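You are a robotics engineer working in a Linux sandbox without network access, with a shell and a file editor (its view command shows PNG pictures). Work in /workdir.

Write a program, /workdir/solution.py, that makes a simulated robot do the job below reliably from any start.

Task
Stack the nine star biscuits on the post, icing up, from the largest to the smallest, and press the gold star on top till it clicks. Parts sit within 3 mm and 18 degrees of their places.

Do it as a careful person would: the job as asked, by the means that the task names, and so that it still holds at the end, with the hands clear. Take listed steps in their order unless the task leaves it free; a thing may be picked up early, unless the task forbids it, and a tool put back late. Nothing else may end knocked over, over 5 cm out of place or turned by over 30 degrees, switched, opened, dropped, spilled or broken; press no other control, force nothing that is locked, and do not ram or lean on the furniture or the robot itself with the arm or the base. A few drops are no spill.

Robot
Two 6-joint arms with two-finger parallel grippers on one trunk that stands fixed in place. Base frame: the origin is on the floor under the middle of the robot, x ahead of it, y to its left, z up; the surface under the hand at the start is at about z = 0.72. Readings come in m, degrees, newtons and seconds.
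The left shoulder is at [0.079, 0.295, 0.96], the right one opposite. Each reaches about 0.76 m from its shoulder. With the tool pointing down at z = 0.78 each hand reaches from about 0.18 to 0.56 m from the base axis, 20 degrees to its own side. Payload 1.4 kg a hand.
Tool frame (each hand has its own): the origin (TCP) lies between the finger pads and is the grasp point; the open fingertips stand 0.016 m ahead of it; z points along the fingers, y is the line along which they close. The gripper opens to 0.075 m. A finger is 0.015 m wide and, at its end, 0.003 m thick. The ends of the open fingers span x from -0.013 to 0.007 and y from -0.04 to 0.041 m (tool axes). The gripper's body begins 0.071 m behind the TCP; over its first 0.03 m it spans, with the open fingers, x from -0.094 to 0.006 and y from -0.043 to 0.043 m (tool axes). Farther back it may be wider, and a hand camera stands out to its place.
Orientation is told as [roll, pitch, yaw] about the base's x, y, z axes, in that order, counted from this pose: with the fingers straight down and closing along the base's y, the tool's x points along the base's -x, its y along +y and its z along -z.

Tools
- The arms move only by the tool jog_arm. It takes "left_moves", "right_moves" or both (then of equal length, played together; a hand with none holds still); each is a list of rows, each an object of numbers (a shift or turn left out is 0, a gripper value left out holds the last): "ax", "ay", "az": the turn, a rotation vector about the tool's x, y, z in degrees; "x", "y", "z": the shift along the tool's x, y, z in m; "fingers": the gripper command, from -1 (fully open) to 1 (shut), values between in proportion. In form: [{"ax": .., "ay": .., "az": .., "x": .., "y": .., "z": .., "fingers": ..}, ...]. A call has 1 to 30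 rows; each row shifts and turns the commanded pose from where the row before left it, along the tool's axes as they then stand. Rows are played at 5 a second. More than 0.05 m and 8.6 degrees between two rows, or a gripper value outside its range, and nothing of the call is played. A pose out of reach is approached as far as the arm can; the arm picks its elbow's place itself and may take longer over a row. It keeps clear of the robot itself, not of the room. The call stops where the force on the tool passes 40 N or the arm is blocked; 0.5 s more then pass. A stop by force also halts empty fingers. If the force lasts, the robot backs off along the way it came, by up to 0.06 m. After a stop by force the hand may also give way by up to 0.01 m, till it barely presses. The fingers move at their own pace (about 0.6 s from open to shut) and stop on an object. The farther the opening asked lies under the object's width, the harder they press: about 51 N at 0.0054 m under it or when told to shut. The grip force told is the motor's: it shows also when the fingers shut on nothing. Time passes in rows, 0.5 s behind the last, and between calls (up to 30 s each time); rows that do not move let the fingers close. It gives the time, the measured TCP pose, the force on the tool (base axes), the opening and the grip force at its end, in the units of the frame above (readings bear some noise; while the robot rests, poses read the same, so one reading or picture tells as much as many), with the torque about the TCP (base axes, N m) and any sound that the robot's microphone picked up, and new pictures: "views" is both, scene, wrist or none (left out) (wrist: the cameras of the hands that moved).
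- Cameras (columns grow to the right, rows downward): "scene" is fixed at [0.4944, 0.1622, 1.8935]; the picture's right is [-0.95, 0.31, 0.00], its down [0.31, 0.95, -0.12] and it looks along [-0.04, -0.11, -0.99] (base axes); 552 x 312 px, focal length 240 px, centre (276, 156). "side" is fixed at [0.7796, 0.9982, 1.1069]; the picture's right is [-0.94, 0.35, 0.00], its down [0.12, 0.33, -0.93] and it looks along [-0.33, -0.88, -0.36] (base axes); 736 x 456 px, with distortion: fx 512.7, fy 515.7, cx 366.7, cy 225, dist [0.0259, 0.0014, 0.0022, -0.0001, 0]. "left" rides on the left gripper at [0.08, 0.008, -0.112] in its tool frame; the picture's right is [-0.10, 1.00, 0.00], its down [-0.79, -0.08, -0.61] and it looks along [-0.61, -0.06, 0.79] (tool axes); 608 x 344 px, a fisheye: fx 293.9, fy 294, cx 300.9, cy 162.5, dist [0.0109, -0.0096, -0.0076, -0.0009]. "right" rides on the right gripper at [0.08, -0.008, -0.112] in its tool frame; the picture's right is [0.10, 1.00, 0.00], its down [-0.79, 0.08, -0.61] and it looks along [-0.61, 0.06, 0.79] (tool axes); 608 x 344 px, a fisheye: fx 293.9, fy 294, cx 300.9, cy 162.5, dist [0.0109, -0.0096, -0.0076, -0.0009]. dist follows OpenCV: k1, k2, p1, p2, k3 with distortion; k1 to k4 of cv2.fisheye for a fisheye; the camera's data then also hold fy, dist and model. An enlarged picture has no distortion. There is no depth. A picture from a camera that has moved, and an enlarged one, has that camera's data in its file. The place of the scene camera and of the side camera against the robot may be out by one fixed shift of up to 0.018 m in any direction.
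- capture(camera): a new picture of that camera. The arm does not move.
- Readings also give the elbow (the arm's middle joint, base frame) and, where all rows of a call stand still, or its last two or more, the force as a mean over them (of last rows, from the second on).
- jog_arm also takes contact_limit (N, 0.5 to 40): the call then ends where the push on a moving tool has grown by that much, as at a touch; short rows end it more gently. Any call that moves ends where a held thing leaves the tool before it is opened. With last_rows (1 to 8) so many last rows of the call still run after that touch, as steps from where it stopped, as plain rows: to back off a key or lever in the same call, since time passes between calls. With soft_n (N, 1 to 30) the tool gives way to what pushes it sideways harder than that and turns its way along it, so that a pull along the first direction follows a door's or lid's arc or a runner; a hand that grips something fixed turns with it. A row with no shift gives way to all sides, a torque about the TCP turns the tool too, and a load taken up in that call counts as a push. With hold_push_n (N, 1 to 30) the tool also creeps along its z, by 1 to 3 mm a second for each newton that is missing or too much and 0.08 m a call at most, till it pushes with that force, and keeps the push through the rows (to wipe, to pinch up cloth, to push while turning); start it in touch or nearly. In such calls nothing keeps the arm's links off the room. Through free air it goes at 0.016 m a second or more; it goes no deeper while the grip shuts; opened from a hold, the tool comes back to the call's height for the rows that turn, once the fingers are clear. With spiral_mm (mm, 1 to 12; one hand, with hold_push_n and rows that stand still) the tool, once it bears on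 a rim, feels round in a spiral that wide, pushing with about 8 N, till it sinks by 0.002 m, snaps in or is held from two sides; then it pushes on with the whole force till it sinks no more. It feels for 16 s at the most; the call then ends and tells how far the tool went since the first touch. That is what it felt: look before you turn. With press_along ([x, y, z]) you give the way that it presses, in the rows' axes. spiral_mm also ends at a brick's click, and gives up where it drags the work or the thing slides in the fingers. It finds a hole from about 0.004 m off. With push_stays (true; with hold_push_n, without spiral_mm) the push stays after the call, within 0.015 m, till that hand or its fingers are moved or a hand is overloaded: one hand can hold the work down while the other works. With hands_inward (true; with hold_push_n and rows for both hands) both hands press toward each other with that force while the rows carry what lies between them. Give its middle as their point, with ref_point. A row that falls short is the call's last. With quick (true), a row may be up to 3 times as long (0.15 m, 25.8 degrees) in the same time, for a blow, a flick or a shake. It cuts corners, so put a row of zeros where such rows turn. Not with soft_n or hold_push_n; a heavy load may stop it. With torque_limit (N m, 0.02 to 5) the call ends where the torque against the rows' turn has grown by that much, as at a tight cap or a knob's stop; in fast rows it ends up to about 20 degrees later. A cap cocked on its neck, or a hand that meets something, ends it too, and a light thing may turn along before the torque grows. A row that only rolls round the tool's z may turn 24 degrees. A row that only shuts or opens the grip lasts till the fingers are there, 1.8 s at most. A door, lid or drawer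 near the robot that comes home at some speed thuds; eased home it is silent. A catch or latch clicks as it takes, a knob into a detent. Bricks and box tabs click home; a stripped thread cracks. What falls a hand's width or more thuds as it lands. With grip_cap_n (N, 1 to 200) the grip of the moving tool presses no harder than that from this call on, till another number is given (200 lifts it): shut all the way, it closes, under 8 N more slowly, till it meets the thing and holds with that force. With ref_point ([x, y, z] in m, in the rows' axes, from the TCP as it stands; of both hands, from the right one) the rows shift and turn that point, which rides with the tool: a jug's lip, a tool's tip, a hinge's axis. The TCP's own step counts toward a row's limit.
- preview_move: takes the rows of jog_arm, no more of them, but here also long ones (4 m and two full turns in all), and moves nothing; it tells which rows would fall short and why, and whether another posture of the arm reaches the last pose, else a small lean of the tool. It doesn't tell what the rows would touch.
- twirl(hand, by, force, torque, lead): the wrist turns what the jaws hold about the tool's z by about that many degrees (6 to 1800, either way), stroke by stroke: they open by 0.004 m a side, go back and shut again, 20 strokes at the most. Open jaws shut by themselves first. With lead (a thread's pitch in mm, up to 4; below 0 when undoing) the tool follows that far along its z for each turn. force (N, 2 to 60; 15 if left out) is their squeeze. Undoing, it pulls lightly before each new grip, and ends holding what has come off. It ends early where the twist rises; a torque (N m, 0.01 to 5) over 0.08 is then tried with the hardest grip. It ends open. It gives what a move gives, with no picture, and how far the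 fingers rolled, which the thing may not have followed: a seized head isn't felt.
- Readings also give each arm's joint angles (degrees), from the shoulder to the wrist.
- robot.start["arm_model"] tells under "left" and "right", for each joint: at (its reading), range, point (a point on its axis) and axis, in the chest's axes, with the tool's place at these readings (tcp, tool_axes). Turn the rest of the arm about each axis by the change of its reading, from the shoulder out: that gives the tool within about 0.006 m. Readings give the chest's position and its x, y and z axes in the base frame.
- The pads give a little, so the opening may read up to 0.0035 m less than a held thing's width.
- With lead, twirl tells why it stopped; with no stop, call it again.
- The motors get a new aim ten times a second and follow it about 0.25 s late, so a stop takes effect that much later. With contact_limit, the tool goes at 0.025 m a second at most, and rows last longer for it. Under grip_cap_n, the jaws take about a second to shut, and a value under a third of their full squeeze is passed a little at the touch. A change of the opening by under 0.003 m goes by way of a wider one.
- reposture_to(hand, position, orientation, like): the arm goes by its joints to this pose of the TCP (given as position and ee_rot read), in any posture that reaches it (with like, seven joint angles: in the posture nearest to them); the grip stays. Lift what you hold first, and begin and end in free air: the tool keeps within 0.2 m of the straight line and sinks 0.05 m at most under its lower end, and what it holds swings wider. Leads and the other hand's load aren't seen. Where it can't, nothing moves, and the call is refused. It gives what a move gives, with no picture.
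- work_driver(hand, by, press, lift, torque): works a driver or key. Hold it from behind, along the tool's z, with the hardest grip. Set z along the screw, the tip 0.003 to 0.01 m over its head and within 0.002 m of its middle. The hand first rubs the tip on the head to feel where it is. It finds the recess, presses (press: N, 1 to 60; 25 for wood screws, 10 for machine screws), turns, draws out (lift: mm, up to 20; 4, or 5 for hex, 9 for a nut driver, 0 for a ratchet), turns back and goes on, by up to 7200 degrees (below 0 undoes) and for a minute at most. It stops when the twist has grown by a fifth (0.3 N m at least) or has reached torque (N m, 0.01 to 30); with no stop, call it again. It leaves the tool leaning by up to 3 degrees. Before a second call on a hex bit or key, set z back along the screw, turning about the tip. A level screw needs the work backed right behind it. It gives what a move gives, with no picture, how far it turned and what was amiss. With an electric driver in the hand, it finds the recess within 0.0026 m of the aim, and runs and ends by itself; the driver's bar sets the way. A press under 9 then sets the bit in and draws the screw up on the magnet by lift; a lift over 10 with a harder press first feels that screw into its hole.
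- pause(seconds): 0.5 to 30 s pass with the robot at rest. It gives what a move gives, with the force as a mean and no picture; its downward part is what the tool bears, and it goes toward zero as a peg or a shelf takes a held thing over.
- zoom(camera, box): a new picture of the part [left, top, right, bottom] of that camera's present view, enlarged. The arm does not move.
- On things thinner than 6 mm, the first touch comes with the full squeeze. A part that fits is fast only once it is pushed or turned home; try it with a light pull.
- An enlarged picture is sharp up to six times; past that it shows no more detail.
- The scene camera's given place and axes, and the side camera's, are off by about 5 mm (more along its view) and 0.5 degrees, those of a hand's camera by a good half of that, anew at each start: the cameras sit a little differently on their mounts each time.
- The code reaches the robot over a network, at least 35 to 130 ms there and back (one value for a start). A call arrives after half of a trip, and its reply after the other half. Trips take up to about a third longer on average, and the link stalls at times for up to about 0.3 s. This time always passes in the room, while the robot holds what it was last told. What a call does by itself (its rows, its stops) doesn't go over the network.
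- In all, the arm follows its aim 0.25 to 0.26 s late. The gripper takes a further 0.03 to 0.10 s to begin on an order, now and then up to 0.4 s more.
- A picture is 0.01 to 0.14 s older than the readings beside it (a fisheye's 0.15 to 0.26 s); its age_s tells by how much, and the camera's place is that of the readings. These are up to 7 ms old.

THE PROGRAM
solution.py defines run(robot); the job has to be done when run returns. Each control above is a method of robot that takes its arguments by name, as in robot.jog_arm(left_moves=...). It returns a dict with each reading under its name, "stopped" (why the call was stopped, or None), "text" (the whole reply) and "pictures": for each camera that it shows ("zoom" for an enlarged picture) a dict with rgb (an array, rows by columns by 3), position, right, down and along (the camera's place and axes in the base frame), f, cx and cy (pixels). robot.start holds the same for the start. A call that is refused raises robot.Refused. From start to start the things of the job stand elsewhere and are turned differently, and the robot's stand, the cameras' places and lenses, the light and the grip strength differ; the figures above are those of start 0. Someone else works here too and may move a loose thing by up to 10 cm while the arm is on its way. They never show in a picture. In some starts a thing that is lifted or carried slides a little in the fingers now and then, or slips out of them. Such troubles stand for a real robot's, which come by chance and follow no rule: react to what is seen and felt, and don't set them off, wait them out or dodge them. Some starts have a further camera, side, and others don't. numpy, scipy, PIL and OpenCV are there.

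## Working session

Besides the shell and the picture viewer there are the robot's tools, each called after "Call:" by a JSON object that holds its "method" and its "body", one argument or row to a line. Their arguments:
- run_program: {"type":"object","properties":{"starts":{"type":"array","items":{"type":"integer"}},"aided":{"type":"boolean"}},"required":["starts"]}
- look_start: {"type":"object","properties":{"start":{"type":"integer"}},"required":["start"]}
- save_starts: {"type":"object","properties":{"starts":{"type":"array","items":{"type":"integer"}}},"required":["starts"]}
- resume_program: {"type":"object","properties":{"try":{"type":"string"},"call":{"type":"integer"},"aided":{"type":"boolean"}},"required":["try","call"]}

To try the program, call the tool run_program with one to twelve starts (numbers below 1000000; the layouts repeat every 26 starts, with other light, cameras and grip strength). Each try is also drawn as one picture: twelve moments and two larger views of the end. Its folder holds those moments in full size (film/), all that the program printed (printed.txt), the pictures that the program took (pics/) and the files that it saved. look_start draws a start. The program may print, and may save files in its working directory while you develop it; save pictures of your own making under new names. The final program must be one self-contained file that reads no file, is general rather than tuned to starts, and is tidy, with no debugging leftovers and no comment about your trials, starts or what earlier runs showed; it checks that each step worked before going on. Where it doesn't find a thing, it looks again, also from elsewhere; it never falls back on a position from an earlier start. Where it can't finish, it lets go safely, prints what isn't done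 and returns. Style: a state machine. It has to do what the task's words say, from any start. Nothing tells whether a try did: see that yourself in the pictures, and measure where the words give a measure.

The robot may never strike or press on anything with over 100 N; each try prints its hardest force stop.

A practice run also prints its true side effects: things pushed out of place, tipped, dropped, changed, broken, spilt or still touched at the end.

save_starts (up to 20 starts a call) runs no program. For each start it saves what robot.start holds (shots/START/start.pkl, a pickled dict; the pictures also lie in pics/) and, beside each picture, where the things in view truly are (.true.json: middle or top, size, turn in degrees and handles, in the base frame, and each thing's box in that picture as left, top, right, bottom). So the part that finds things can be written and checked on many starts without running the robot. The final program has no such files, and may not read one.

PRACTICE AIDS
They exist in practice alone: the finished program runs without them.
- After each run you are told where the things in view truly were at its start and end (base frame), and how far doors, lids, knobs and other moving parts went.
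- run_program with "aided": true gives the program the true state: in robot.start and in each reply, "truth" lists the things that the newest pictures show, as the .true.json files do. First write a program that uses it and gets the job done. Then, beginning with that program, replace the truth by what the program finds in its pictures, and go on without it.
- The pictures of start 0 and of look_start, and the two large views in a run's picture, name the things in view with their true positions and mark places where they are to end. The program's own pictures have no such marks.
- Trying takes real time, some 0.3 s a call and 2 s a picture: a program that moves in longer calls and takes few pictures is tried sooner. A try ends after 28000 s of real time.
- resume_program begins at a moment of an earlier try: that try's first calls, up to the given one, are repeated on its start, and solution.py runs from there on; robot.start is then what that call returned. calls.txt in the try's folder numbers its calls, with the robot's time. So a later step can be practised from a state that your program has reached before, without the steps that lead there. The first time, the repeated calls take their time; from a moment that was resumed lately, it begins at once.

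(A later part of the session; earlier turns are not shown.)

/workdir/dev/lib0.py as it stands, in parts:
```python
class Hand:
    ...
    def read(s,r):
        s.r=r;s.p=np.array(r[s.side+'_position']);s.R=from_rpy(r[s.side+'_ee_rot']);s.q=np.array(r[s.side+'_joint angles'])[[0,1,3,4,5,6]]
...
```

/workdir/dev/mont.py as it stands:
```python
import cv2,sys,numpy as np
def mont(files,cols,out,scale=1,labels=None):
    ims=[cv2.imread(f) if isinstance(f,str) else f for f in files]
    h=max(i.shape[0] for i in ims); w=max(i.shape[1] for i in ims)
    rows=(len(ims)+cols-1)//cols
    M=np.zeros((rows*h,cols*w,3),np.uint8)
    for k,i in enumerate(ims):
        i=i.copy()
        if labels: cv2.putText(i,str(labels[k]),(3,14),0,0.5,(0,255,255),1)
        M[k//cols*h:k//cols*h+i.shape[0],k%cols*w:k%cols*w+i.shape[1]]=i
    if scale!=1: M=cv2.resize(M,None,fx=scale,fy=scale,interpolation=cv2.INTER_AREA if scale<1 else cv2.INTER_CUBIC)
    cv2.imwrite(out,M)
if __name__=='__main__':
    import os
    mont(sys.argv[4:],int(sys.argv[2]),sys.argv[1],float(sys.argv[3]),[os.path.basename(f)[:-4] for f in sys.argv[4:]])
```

```bash
cd /workdir; ls runs; d=$(ls -d runs/* | tail -1); ls $d; cut -c1-170 $d/printed.txt | tail -50
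```

```text
002_start1
004_start1
005_start1
006_start1
calls.txt
film
film.png
log.pkl
pics
printed.txt
solution.py
right t 61.5 cmd [ 0.6984 -0.2082  0.81  ] err mm [-12.2 -18.7 -15.6] rot [ 0.  -0.5 -0.3] F [-0.96, -0.23, 0.36] q [  1.8  63.5  61.6   9.5  65.4 -22.6] op 0.075 0.2 Non
right t 63.2 cmd [ 0.62 -0.2   0.95] err mm [-11.9 -20.6 -24. ] rot [-0.4  0.4  0.1] F [-0.4, -0.2, 0.0] q [ 8.1 38.5 71.4 30.6 88.9 -1.8] op 0.075 0.0 None
right t 65.6 cmd [ 0.3  -0.3   0.95] err mm [-10.1 -18.1 -18.9] rot [-0.  -0.5 -0.1] F [1.1, 0.7, 0.1] q [ -3.7  -8.3 122.5  55.6  87.7 -13.4] op 0.075 0.0 None
left t 67.0 cmd [0.4557 0.3933 0.95  ] err mm [-1.9 -0.5 -4.4] rot [ 0.1  0.5 -0.1] F [0.8, 0.0, -1.3] q [-13.2  12.2 101.1  37.2  90.2   0. ] op 0.075 0.0 None
left t 70.0 cmd [0.4527 0.04   0.9   ] err mm [-0.9  0.7  1.5] rot [-0.2 -0.1  0.4] F [-1.4, 0.84, -0.55] q [33.6 36.7 73.8 49.4 91.3  3.7] op 0.075 0.0 None
left t 72.0 cmd [0.444 0.045 0.88 ] err mm [ 0.6  0.1 -1.2] rot [0.  0.7 0.2] F [1.17, -0.63, -0.26] q [ 34.1  21.7 108.7  10.3  92.5   3.6] op 0.075 0.1 None
left t 73.9 cmd [0.3834 0.08   0.88  ] err mm [ 0.   1.2 -2. ] rot [ 0.3  0.6 -0.1] F [0.85, -0.37, 0.06] q [ 35.    7.9 126.8   6.1  93.1   3.8] op 0.075 0.1 None
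left t 76.3 cmd [0.44 0.03 0.88] err mm [-1.2  1.6  1.5] rot [-0.4 -0.1 -0.4] F [-0.91, 0.96, -0.43] q [ 41.1  25.5 101.4  20.4 114.6  33.6] op 0.075 0.0 None
left t 79.5 cmd [0.455 0.056 0.88 ] err mm [-1.6 -1.   1.2] rot [-0.3 -0.3  0.1] F [-1.07, -0.05, -0.1] q [ 27.   23.8 104.6  16.   69.5 -26.3] op 0.075 0.1 None
left t 81.5 cmd [0.4134 0.0866 0.8   ] err mm [ 1.1 -0.2  3.9] rot [-0.3 -0.3 -0.1] F [0.16, 0.04, 0.2] q [ 28.   23.5 127.7 -10.3  79.  -13.1] op 0.075 0.0 None
left t 83.3 cmd [0.4346 0.0654 0.85  ] err mm [-2.   2.  -2.4] rot [-0.   0.3 -0.1] F [0.05, -0.19, -0.54] q [ 29.3  21.3 117.4   2.5  79.8 -12.1] op 0.075 0.0 None
left t 85.5 cmd [0.4 0.2 0.9] err mm [-1.7 -1.6 -1.1] rot [ 0.   0.3 -0.3] F [0.12, -0.09, -0.3] q [ 16.2   4.  121.6  24.7  87.9  -3.6] op 0.075 0.0 None
left t 87.3 cmd [0.4 0.2 0.9] err mm [-1.7 -1.6 -1.1] rot [ 0.   0.3 -0.3] F [0.32, -0.3, -0.18] q [ 16.2   4.  121.6  24.7  87.9  -3.6] op 0.075 0.0 None
left t 89.6 cmd [0.4 0.2 0.9] err mm [-2.6 -1.6 -1.4] rot [ 0.1  0.5 -0.3] F [-0.05, 0.14, -0.36] q [ 16.2   4.  121.6  25.   87.8  -3.6] op 0.038 0.1 None
left t 91.7 cmd [0.4 0.2 0.9] err mm [-2.2 -0.8 -1. ] rot [-0.   0.4 -0.2] F [0.56, -0.17, -0.05] q [ 16.    3.9 121.6  24.9  87.8  -3.6] op 0.015 0.0 None
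left t 93.8 cmd [0.4 0.2 0.9] err mm [-2.1 -0.6 -0.6] rot [-0.1  0.3 -0.1] F [0.54, -0.17, -0.08] q [ 16.    3.8 121.6  24.9  87.8  -3.5] op 0.0 41.7 None
left t 94.9 cmd [0.404 0.203 0.895] err mm [-1.9 -0.6  1.9] rot [-0.1 -0.1  0.1] F [-0.7, -0.2, 0.3] q [ 15.2   4.4 121.8  23.8  87.6  -4. ] op 0.0 41.1 None
   off [0.2 0.  2.5]
left t 95.9 cmd [0.4038 0.203  0.8925] err mm [-0.2 -0.5  2.9] rot [-0.2 -0.3  0.1] F [-0.5, -0.7, 0.8] q [ 15.2   4.7 121.9  23.2  87.6  -4. ] op 0.0 41.7 None
   off [1.7 0.1 1. ]
left t 96.9 cmd [0.4021 0.2029 0.8915] err mm [-0.6 -0.4  1.7] rot [-0.1  0.   0.1] F [1.0, 0.0, 0.7] q [ 15.3   4.7 122.4  23.   87.6  -4. ] op 0.0 41.4 None
   off [-0.4  0.1 -1.2]
left t 98.0 cmd [0.4025 0.2028 0.8927] err mm [-1.  -0.2  0.5] rot [-0.1  0.   0.1] F [0.0, -0.3, 0.1] q [ 15.3   4.7 122.4  23.   87.6  -4. ] op 0.0 41.4 None
   off [-0.4  0.2 -1.2]
left t 98.9 cmd [0.4029 0.2026 0.8939] err mm [-1.6  0.1 -0.7] rot [-0.1  0.2  0.1] F [0.1, -0.3, -0.7] q [ 15.2   4.7 122.3  23.1  87.6  -4. ] op 0.0 41.6 None
   off [-0.6  0.3 -1.2]
left t 100.0 cmd [0.4039 0.2026 0.8939] err mm [-2.2  0.  -0.4] rot [-0.1  0.   0.1] F [-0.3, 0.2, 0.4] q [ 15.2   4.7 122.3  23.1  87.6  -4. ] op 0.0 41.8 None
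left t 101.0 cmd [0.4049 0.2026 0.8939] err mm [-2.   0.  -0.5] rot [-0.1  0.   0.1] F [-0.4, -0.2, -0.3] q [ 15.2   4.9 122.   23.1  87.6  -4. ] op 0.0 41.3 None
left t 102.0 cmd [0.4059 0.2026 0.8939] err mm [-1.9  0.3 -0.1] rot [-0.1 -0.1  0.1] F [-1.9, -0.2, 0.0] q [ 15.1   5.1 121.9  23.1  87.5  -4. ] op 0.0 41.6 None
left t 103.0 cmd [0.4069 0.2026 0.8939] err mm [-1.4 -0.3  0.2] rot [-0.1 -0.1  0.1] F [-0.2, 0.7, 0.2] q [ 15.2   5.3 121.5  23.1  87.6  -4. ] op 0.0 41.5 None
left t 103.9 cmd [0.4059 0.2026 0.8939] err mm [-0.4 -0.3  0.3] rot [-0.1 -0.1  0.1] F [-0.5, -0.1, 1.0] q [ 15.2   5.3 121.5  23.1  87.6  -4. ] op 0.0 41.3 None
left t 105.0 cmd [0.4049 0.2026 0.8939] err mm [ 0.5 -0.3  0.4] rot [-0.1 -0.1  0.1] F [0.3, -0.3, -0.3] q [ 15.2   5.3 121.5  23.2  87.6  -4. ] op 0.0 41.9 None
left t 106.0 cmd [0.4039 0.2026 0.8939] err mm [ 1.1 -0.2  0.3] rot [-0.1 -0.1  0.1] F [0.5, -0.1, -0.1] q [ 15.2   5.3 121.6  23.2  87.6  -4. ] op 0.0 41.6 None
left t 107.0 cmd [0.4029 0.2026 0.8939] err mm [ 0.5 -0.3  0. ] rot [-0.1  0.   0. ] F [1.1, -0.4, 0.6] q [ 15.2   5.1 121.8  23.2  87.6  -4. ] op 0.0 41.8 None
left t 108.0 cmd [0.4029 0.2036 0.8939] err mm [ 0.2 -0.6 -0.6] rot [-0.   0.1  0.2] F [0.4, -1.4, -0.1] q [ 15.1   5.1 121.9  23.2  87.5  -4.1] op 0.0 41.6 None
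left t 109.0 cmd [0.4029 0.2046 0.8939] err mm [ 0.5 -1.1  0.4] rot [-0.1 -0.1  0.1] F [0.6, -0.7, -0.6] q [ 15.    4.9 121.9  23.2  87.5  -4.1] op 0.0 41.2 None
left t 110.0 cmd [0.4029 0.2056 0.8939] err mm [ 0.6 -1.3  0.3] rot [-0.1 -0.1  0.1] F [1.1, 0.2, -0.1] q [ 14.9   4.9 121.9  23.2  87.4  -4.2] op 0.0 42.1 None
left t 111.0 cmd [0.4029 0.2066 0.8939] err mm [ 0.8 -0.9  0.2] rot [-0.1 -0.1  0.2] F [0.0, -1.1, 0.1] q [ 14.7   4.9 121.9  23.2  87.3  -4.4] op 0.0 41.7 None
left t 112.0 cmd [0.4029 0.2056 0.8939] err mm [ 0.5 -0.1  0. ] rot [-0.1  0.   0.1] F [-0.3, -0.3, 0.3] q [ 14.7   4.9 122.   23.2  87.3  -4.4] op 0.0 41.5 None
left t 113.0 cmd [0.4029 0.2046 0.8939] err mm [0.6 0.1 0. ] rot [-0.1  0.   0.1] F [0.8, 0.1, 0.0] q [ 14.8   4.9 122.   23.2  87.4  -4.3] op 0.0 41.9 None
left t 114.0 cmd [0.4029 0.2036 0.8939] err mm [0.1 0.3 0. ] rot [-0.1  0.   0. ] F [0.9, 0.4, 0.3] q [ 15.    4.9 122.   23.2  87.4  -4.3] op 0.0 41.3 None
left t 115.0 cmd [0.4029 0.2026 0.8939] err mm [ 0.   0.8 -0.1] rot [-0.2  0.1 -0. ] F [0.1, -0.4, -0.4] q [ 15.    4.9 122.   23.2  87.4  -4.2] op 0.0 41.9 None
left t 116.0 cmd [0.4029 0.2026 0.8949] err mm [-0.4  0.9 -1.1] rot [-0.1  0.2  0. ] F [0.2, 0.7, -0.4] q [ 15.    4.9 122.   23.3  87.4  -4.2] op 0.0 41.3 None
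left t 117.0 cmd [0.4029 0.2026 0.8959] err mm [-0.7  0.9 -2.1] rot [-0.1  0.2  0. ] F [1.0, 0.5, 0.0] q [ 15.    4.8 122.   23.5  87.4  -4.2] op 0.0 41.3 None
left t 118.0 cmd [0.4029 0.2026 0.8969] err mm [-1.2  1.  -3.1] rot [-0.   0.4  0. ] F [0.1, 0.3, -0.5] q [ 15.    4.8 121.9  23.7  87.4  -4.2] op 0.0 41.1 None
left t 119.0 cmd [0.4029 0.2026 0.8979] err mm [-1.6  1.2 -3.2] rot [-0.   0.4  0. ] F [0.2, 0.3, -0.1] q [ 15.    4.7 121.8  23.9  87.4  -4.2] op 0.0 41.2 None
left t 120.0 cmd [0.4029 0.2026 0.8969] err mm [-1.6  1.3 -2.2] rot [-0.   0.4  0.1] F [-0.8, 0.1, 0.1] q [ 15.    4.7 121.8  23.9  87.4  -4.2] op 0.0 41.5 None
left t 121.0 cmd [0.4029 0.2026 0.8959] err mm [-1.6  1.2 -1.2] rot [-0.1  0.3  0.1] F [-0.3, -0.1, -0.3] q [ 15.    4.7 121.8  23.9  87.4  -4.2] op 0.0 41.4 None
left t 122.0 cmd [0.4029 0.2026 0.8949] err mm [-0.5  0.8  0.2] rot [-0.1  0.2  0. ] F [1.0, 0.1, 0.5] q [ 15.1   4.8 121.8  23.6  87.4  -4.2] op 0.0 41.6 None
left t 123.0 cmd [0.4029 0.2026 0.8939] err mm [-0.5  0.8  1.2] rot [-0.1  0.2  0. ] F [-0.7, 0.3, 1.0] q [ 15.1   4.8 121.8  23.6  87.4  -4.2] op 0.0 41.3 None
```

```bash
cd /workdir; d=runs/006_start1; grep ^right $d/printed.txt | cut -c1-100,125-200 | sed -n 9,20p; cat > dev/showlog.py <<'E'
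import pickle,sys,cv2,re
sys.path.insert(0,'/workdir/dev')
from mont import mont
L=pickle.load(open(sys.argv[1]+'/log.pkl','rb'))['log']
sel=[(i,e) for i,e in enumerate(L) if re.fullmatch(sys.argv[2],e['tag'])]
mont([e['pic']['rgb'][...,::-1] for i,e in sel],int(sys.argv[3]),sys.argv[5] if len(sys.argv)>5 else '/workdir/dev/m.png',float(sys.argv[4]),[f"{i} {e['tag']}" for i,e in sel])
E
python3 dev/showlog.py $d 'b\d|fin' 4 0.7; python3 dev/showlog.py $d 'stand|tip|fing' 6 0.5 dev/m2.png
```

```text
right t 29.4 cmd [ 0.2488 -0.3401  0.796 ] err mm [ 1.5 -0.3  2.1] rot [-0.1 -0.4  0.2] F [0.09, -0.9.200e+00  1.407e+02  2.960e+01  9.000e+01 -1.000e-01] op 0.075 0.2 None
right t 41.4 cmd [ 0.2488 -0.3401  0.95  ] err mm [-2.2  1.8 -3.4] rot [0.1 0.5 0.2] F [-0.3, -0.3, 00e+00  1.191e+02  6.870e+01  9.000e+01  1.000e-01] op 0.075 0.1 None
right t 43.3 cmd [ 0.456 -0.241  0.95 ] err mm [-1.9 -1.3  1.2] rot [ 0.1  0.4 -0.8] F [0.0, 0.1, 0. 38.1  90.1   0.6] op 0.075 0.0 None
right t 45.3 cmd [ 0.4659 -0.2395  0.8   ] err mm [ 1.6 -0.2  3.7] rot [ 0.2 -0.5 -0.4] F [-0.03, -0 118.1   5.3  90.1   0.4] op 0.075 0.1 None
right t 46.9 cmd [ 0.4659 -0.2395  0.95  ] err mm [-1.8 -0.7 -4. ] rot [ 0.   0.3 -0.4] F [-0.9, -0.100.2  37.3  90.1   0.3] op 0.075 0.1 None
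right t 48.9 cmd [ 0.567 -0.015  0.95 ] err mm [ -9.  -19.2  -2.2] rot [0.1 0.  0. ] F [-1.4, -1.0, .   69.7 100.   17.8] op 0.075 0.1 None
right t 50.9 cmd [ 0.5757 -0.0101  0.796 ] err mm [ -9.4 -19.6   2.8] rot [ 0.2 -0.3 -0. ] F [0.47, 0.6  57.   33.7 100.   17.9] op 0.075 0.1 None
right t 52.6 cmd [ 0.5757 -0.0101  0.95  ] err mm [-10.8 -22.5 -22.5] rot [-0.2  0.5 -0.2] F [-1.6,  18.6 68.6 99.9 17.8] op 0.075 0.1 None
right t 54.3 cmd [ 0.62 -0.2   0.95] err mm [-12.  -18.5 -23.2] rot [-0.2  0.6 -0.4] F [2.9, -0.3, 1.8 89.2 -1.1] op 0.075 0.1 None
right t 56.5 cmd [ 0.6935 -0.1962  0.8   ] err mm [-14.1 -19.6 -17.3] rot [-0.2  0.2 -0.4] F [-1.99,2.6 63.9  8.7 88.6 -1.5] op 0.075 0.1 None
right t 58.6 cmd [ 0.694  -0.1832  0.81  ] err mm [-13.4 -22.1 -20.6] rot [-0.1  0.2  0.2] F [-0.8, 62.5  64.7   6.5 110.9  18.6] op 0.075 0.0 None
right t 61.5 cmd [ 0.6984 -0.2082  0.81  ] err mm [-12.2 -18.7 -15.6] rot [ 0.  -0.5 -0.3] F [-0.96,63.5  61.6   9.5  65.4 -22.6] op 0.075 0.2 None
```

View /workdir/dev/m.png

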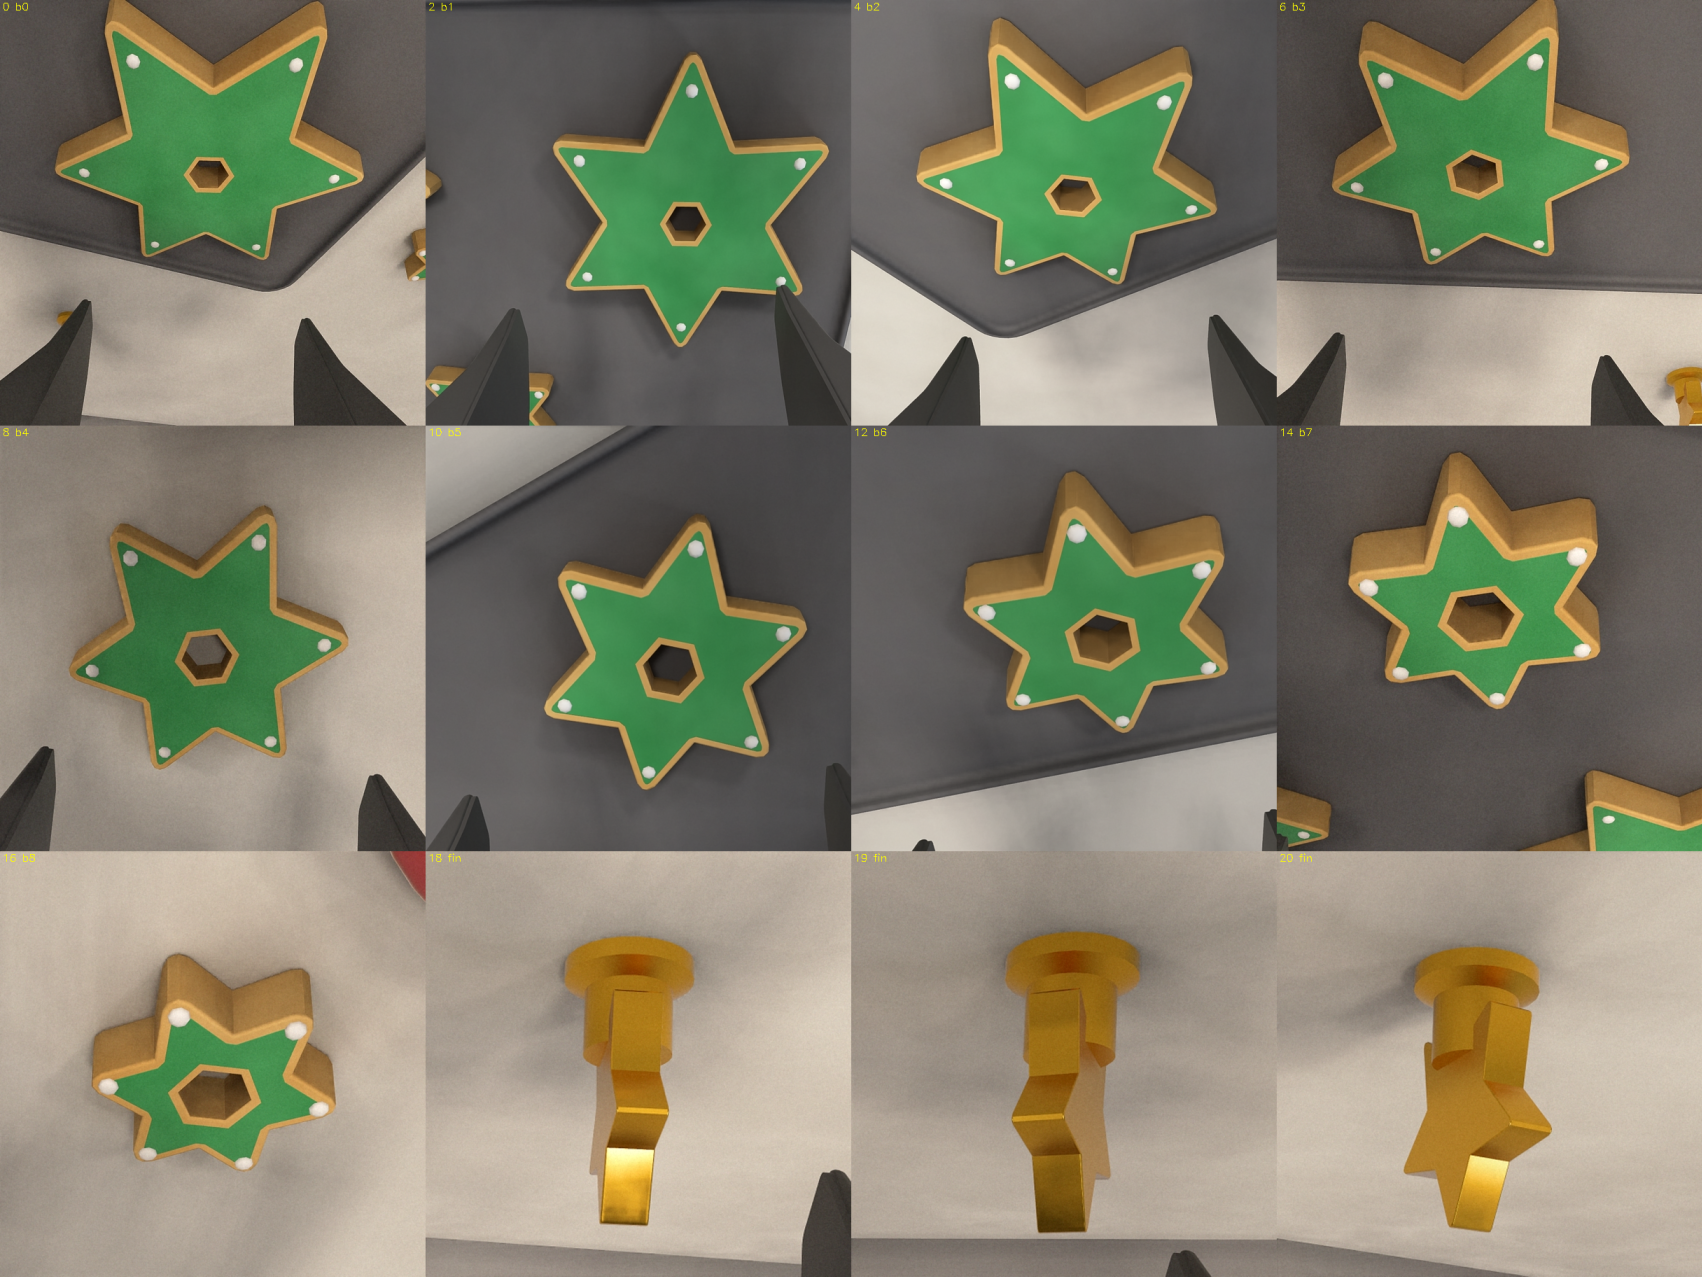

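View /workdir/dev/m2.png

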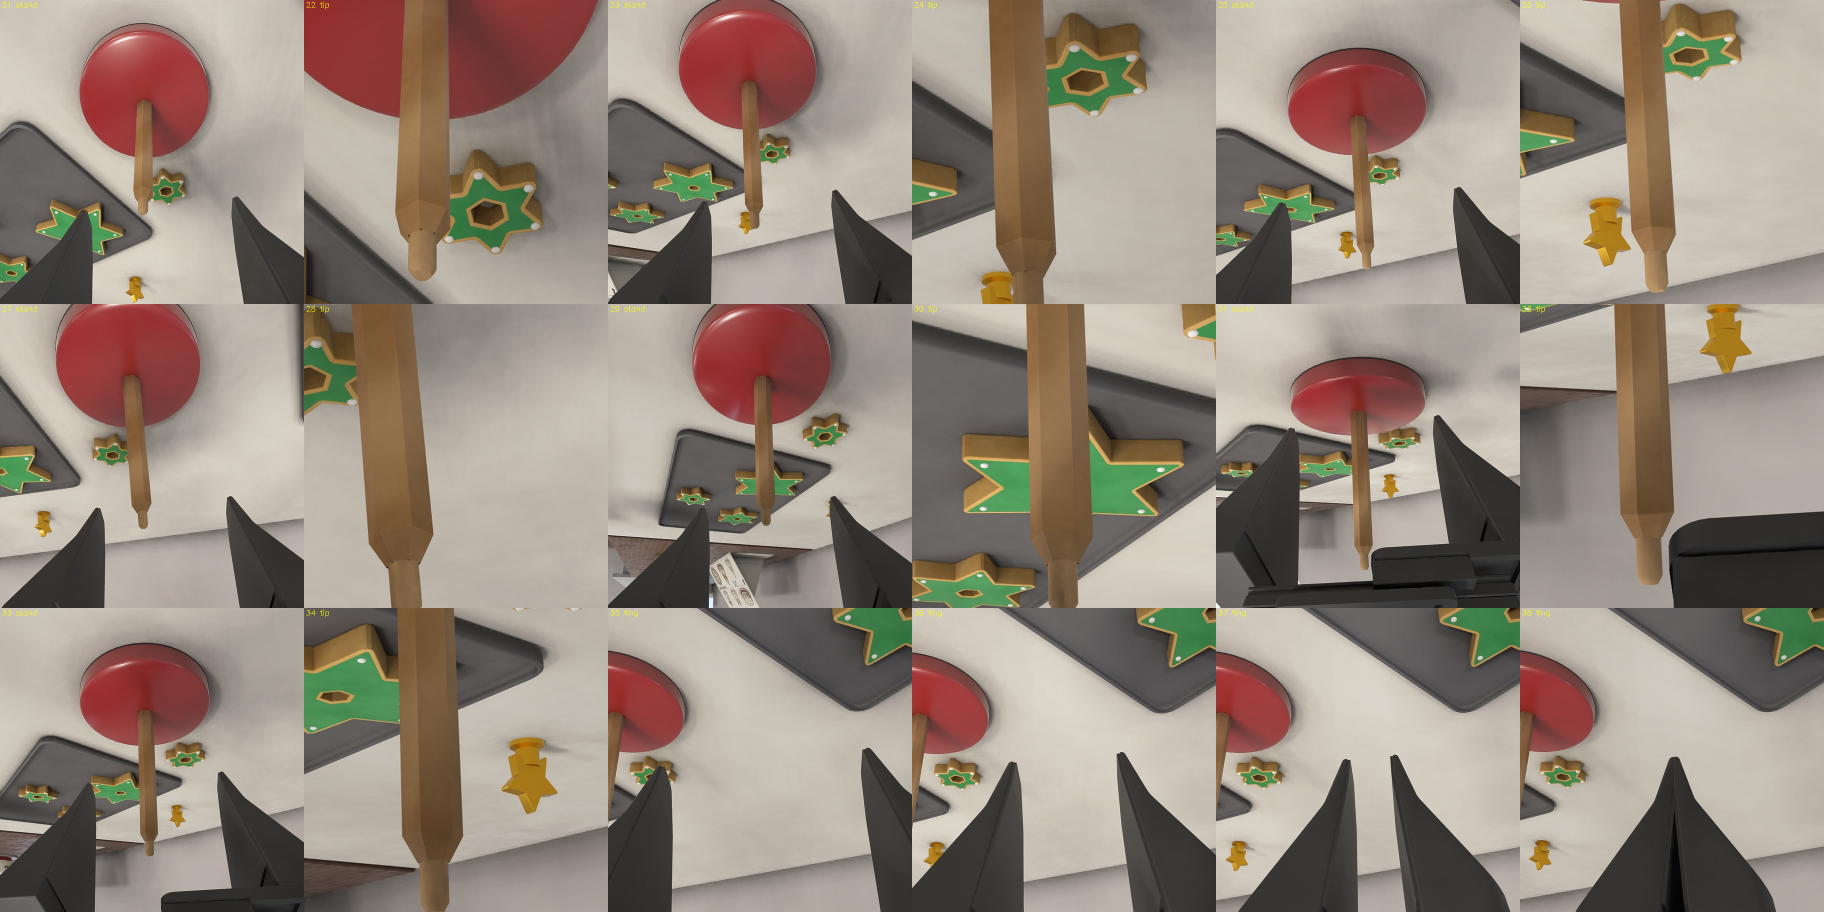

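```bash
cd /workdir/dev; cat > geo1.py <<'E'
import pickle,numpy as np,cv2
from scipy.optimize import least_squares
from scipy import ndimage as ndi
from kin import *
np.set_printoptions(precision=2,suppress=True,linewidth=200)
D=pickle.load(open('../runs/006_start1/log.pkl','rb'));L=D['log']
B=sorted([t for t in D['start']['truth'] if 'iced' in t['name']],key=lambda t:-max(t['size'][:2]))
def cross(f):
    P=[]
    a,b=f[:,:-1],f[:,1:];y,x=np.nonzero(a*b<0);P.append(np.c_[x+a[y,x]/(a[y,x]-b[y,x]),y])
    a,b=f[:-1],f[1:];y,x=np.nonzero(a*b<0);P.append(np.c_[x,y+a[y,x]/(a[y,x]-b[y,x])])
    return np.vstack(P)
rect=[]
for k in range(9):
    e=[e for e in L if e['tag']==f'b{k}'][0];c=e['pic'];im=cv2.GaussianBlur(c['rgb'].astype(np.float32),(0,0),0.8)
    g=(im[...,1]-im[...,0]);m=g>20
    lab,n=ndi.label(m);big=np.argmax(np.bincount(lab.ravel())[1:])+1;m=lab==big
    ring=ndi.binary_dilation(m,iterations=4)&~ndi.binary_dilation(m,iterations=2)
    mid=(np.median(g[m])+np.median(g[ring]))/2
    f=np.where(ndi.binary_dilation(m,iterations=4),g-mid,-1)+1e-4
    P=cross(f)+0.5
    A=np.array([c['right'],c['down'],c['along']]);rays=np.c_[(P-[c['cx'],c['cy']])/c['f'],np.ones(len(P))]@A
    b=B[k];Rt=max(b['size'][:2])/2*1000
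    def plane(x):
        r=rays@Rot.from_rotvec([x[3],x[4],0]).as_matrix().T
        xy=r[:,:2]/-r[:,2:]*x[2]-x[:2]
        return xy
    h=(c['position'][2]-b['foot_top_z'][1])*1000
    x=np.array([0,0,h,0,0,0.]);xy=plane(x);
    rr=np.linalg.norm(xy-xy.mean(0),axis=1);x[:2]=xy[rr<0.3*rr.max()].mean(0);xy=plane(x);z=xy@[1,1j];x[5]=np.angle(np.sum((z/abs(z))**6*abs(z)**4))/6
    ph=0 if k%2 else np.pi/6
    def res(x,ret=False):
        z=plane(x)@[1,1j]*np.exp(-1j*x[5]);r=abs(z);a=np.abs((np.angle(z)+np.pi/6)%(np.pi/3)-np.pi/6)
        p=r*np.exp(1j*a);tip=x[6];no=x[7]*np.exp(1j*np.pi/6);u=(no-tip)/abs(no-tip)
        d=((p-tip)/u).imag;t=((p-tip)/u).real/abs(no-tip)
        ah=(np.angle(z)-ph)%(np.pi/3)-np.pi/6;dh=r*np.cos(ah)-7.3
        if ret: return d,t,dh,r
        return np.where(r<10.5,dh,d*((t>0.25)&(t<0.93)))
    x=np.r_[x,Rt,Rt*0.55]
    for fs in(2,0.5,0.1): x=least_squares(res,x,loss='cauchy',f_scale=fs,x_scale=[1,1,1,.01,.01,.01,1,1]).x
    r=res(x);print(k,Rt,'h read %.1f fit %.1f'%(h,x[2]),'tilt',np.degrees(x[3:5]),'yaw',np.round((np.degrees(x[5])-b['yaw']-(30 if k%2 else 0)+30)%60-30,1),'Rv,rn',x[6:8],'ratio %.3f'%(x[7]/x[6]),'mad',np.median(abs(r[r!=0])).round(3),'cam shift',(np.array(b['centre'][:2])-c['position'][:2])*1000-x[:2])
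    s=5;G=np.stack(np.meshgrid(np.arange(-64*s,64*s)+.5,np.arange(-64*s,64*s)+.5),-1)/s
    z=(G@[1,1j])*np.exp(1j*x[5])+x[0]+1j*x[1];W=np.stack([z.real,z.imag,-x[2]+0*z.real],-1)@Rot.from_rotvec([x[3],x[4],0]).as_matrix()@A.T
    uv=W[...,:2]/W[...,2:]*c['f']+[c['cx']-.5,c['cy']-.5]
    R=cv2.remap(c['rgb'],uv[...,0].astype('f4'),uv[...,1].astype('f4'),cv2.INTER_LINEAR);rect.append(R[...,::-1])
    Rf=R.astype(float);t=(Rf[...,0]-Rf[...,2]>50)|(Rf[...,1]-Rf[...,0]>10)|(Rf.min(2)>170)&(np.hypot(G[...,0],G[...,1])<0.95*Rt)
    out=[]
    for a in range(6):
        rr=np.arange(0,63,0.05);pts=rr[:,None]*[np.cos(a*np.pi/3),np.sin(a*np.pi/3)]*s+64*s-.5
        v=ndi.map_coordinates(Rf[...,0]-Rf[...,2],pts.T[::-1],order=1);ok=(v>65)&(rr<Rt*1.15);out.append(rr[ok].max())
    print('     tips',np.array(out))
from mont import mont
mont([rect[i] for i in(0,1,7,8)],2,'m.png',1)
E
python3 geo1.py
```

```text
0 58.0 h read 125.7 fit 106.8 tilt [1.05 0.93] yaw 3.1 Rv,rn [47.46 25.46] ratio 0.536 mad 0.019 cam shift [14.27  3.07]
     tips [47.85 47.9  48.   48.7  48.8  47.95]
1 54.0 h read 178.5 fit 156.7 tilt [-3.89  1.53] yaw 0.9 Rv,rn [44.1  23.71] ratio 0.538 mad 0.009 cam shift [14.39 -0.23]
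     tips [44.55 44.6  44.7  44.85 44.65 44.6 ]
2 49.5 h read 122.2 fit 106.3 tilt [-0.71  3.52] yaw 1.5 Rv,rn [41.08 22.15] ratio 0.539 mad 0.02 cam shift [16.24 -0.85]
     tips [41.45 41.6  42.15 43.3  41.65 41.5 ]
3 45.5 h read 124.3 fit 106.3 tilt [1.53 0.49] yaw 2.4 Rv,rn [37.25 20.14] ratio 0.541 mad 0.017 cam shift [13.92  0.76]
     tips [37.65 37.8  37.9  39.7  38.4  37.7 ]
4 41.5 h read 176.8 fit 153.1 tilt [0.04 0.02] yaw 3.2 Rv,rn [34.   18.45] ratio 0.543 mad 0.011 cam shift [8.74 0.93]
     tips [34.5  34.5  34.6  34.95 34.9  34.5 ]
5 37.0 h read 178.0 fit 172.8 tilt [-1.21  1.77] yaw 0.9 Rv,rn [32.46 18.66] ratio 0.575 mad 0.202 cam shift [ 5.38 -3.3 ]
     tips [34.45 34.5  34.3  34.8  34.5  34.1 ]
6 33.0 h read 124.5 fit 124.7 tilt [-3.81  5.88] yaw 2.5 Rv,rn [ 2.96 18.95] ratio 6.397 mad 0.522 cam shift [-0.62 -3.79]
     tips [14.35  8.3  27.25 22.4  23.65  8.2 ]
7 29.0 h read 123.3 fit 48.5 tilt [20.98 21.73] yaw -14.5 Rv,rn [27.15 -8.03] ratio -0.296 mad nan cam shift [143.4  -25.55]
numpy/_core/fromnumeric.py:3860: RuntimeWarning: Mean of empty slice.
  return _methods._mean(a, axis=axis, dtype=dtype,
numpy/_core/_methods.py:144: RuntimeWarning: invalid value encountered in scalar divide
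  ret = ret.dtype.type(ret / rcount)
Traceback (most recent call last):
  File "/workdir/dev/geo1.py", line 50, in <module>
    v=ndi.map_coordinates(Rf[...,0]-Rf[...,2],pts.T[::-1],order=1);ok=(v>65)&(rr<Rt*1.15);out.append(rr[ok].max())
                                                                                                     ~~~~~~~~~~^^
ValueError: zero-size array to reduction operation maximum which has no identity
```

View /workdir/dev/m.png

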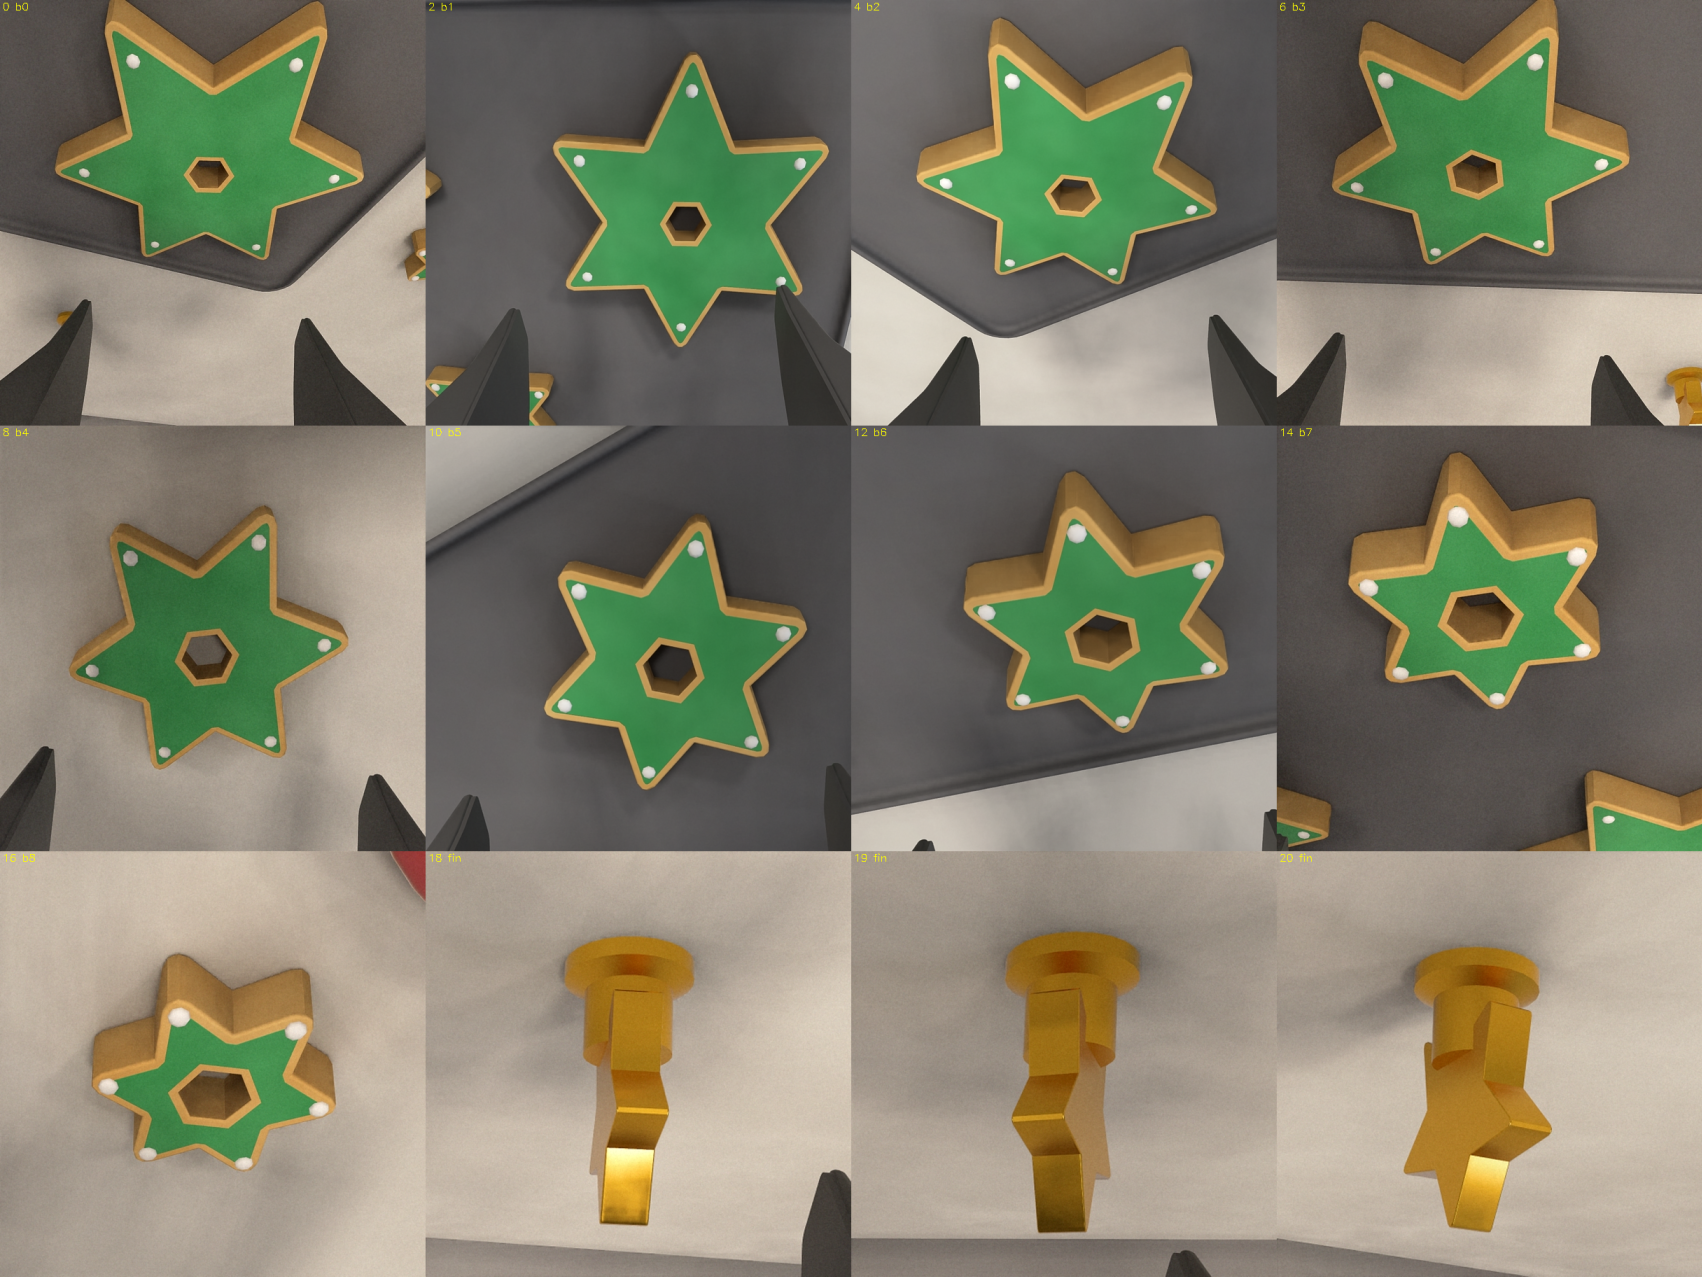

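```bash
cd /workdir/dev; sed -i 's/-7.3$/-8.85/; s/r<10.5/r<(12 if k<7 else 11)/; s/rr<0.3\*rr.max()/rr<13/; s/x=np.r_\[x,Rt,Rt\*0.55\]/x=np.r_[x,Rt-0.5,Rt*0.54]/' geo1.py
python3 - <<'E'
s=open('/workdir/dev/geo1.py').read()
s=s.replace("rr=np.linalg.norm(xy-xy.mean(0),axis=1);x[:2]=xy[rr<13].mean(0);","hl,nh=ndi.label(ndi.binary_fill_holes(m)&~m);hm=hl==np.argmax(np.bincount(hl.ravel())[1:])+1;near=ndi.binary_dilation(hm,iterations=3)[P[:,1].astype(int),P[:,0].astype(int)];x[:2]=xy[near].mean(0);")
s=s.replace("np.where(r<(12 if k<7 else 11),dh","np.where(near,dh").replace("(t>0.25)","(t>(0.25 if k<5 else 0.45))")
open('/workdir/dev/geo1.py','w').write(s)
E
python3 geo1.py
```

```text
0 58.0 h read 125.7 fit 128.6 tilt [2.07 2.3 ] yaw 2.3 Rv,rn [53.11 30.67] ratio 0.578 mad 0.414 cam shift [ 0.06 -6.49]
     tips [55.15 56.7  57.55 57.2  58.6  56.45]
1 54.0 h read 178.5 fit 189.5 tilt [-3.89  1.53] yaw 0.9 Rv,rn [53.31 28.66] ratio 0.538 mad 0.011 cam shift [ 3.92 -5.37]
     tips [53.9  53.95 54.05 54.25 54.   53.9 ]
2 49.5 h read 122.2 fit 128.3 tilt [-0.71  3.52] yaw 1.5 Rv,rn [49.58 26.73] ratio 0.539 mad 0.024 cam shift [-3.72  2.57]
     tips [50.05 50.2  50.85 52.25 50.3  50.1 ]
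3 45.5 h read 124.3 fit 130.6 tilt [2.44 1.16] yaw 1.9 Rv,rn [42.46 25.09] ratio 0.591 mad 0.351 cam shift [-5.96 -2.12]
     tips [44.9  46.05 46.25 47.7  46.95 45.5 ]
4 41.5 h read 176.8 fit 184.9 tilt [0.04 0.02] yaw 3.2 Rv,rn [41.06 22.28] ratio 0.543 mad 0.013 cam shift [-3.81  2.33]
     tips [41.65 41.65 41.75 42.2  42.15 41.65]
5 37.0 h read 178.0 fit 194.3 tilt [-2.37  2.9 ] yaw 1.2 Rv,rn [37.62 20.47] ratio 0.544 mad 0.011 cam shift [1.66 0.91]
     tips [38.2  38.15 38.3  38.7  38.5  38.25]
6 33.0 h read 124.5 fit 132.8 tilt [-2.09  3.08] yaw 1.8 Rv,rn [33.27 18.2 ] ratio 0.547 mad 0.009 cam shift [-5.49 -4.91]
     tips [33.75 33.85 34.45 37.9  34.1  33.8 ]
7 29.0 h read 123.3 fit 130.6 tilt [1.32 0.63] yaw 2.8 Rv,rn [28.94 15.95] ratio 0.551 mad 0.011 cam shift [-9.42 -3.53]
     tips [29.5  29.7  30.4  33.3  29.9  29.55]
8 25.0 h read 123.0 fit 129.7 tilt [0.81 0.65] yaw 2.6 Rv,rn [24.83 13.85] ratio 0.558 mad 0.019 cam shift [-8.29 -7.11]
     tips [25.55 25.5  25.65 26.6  28.7  25.85]
```

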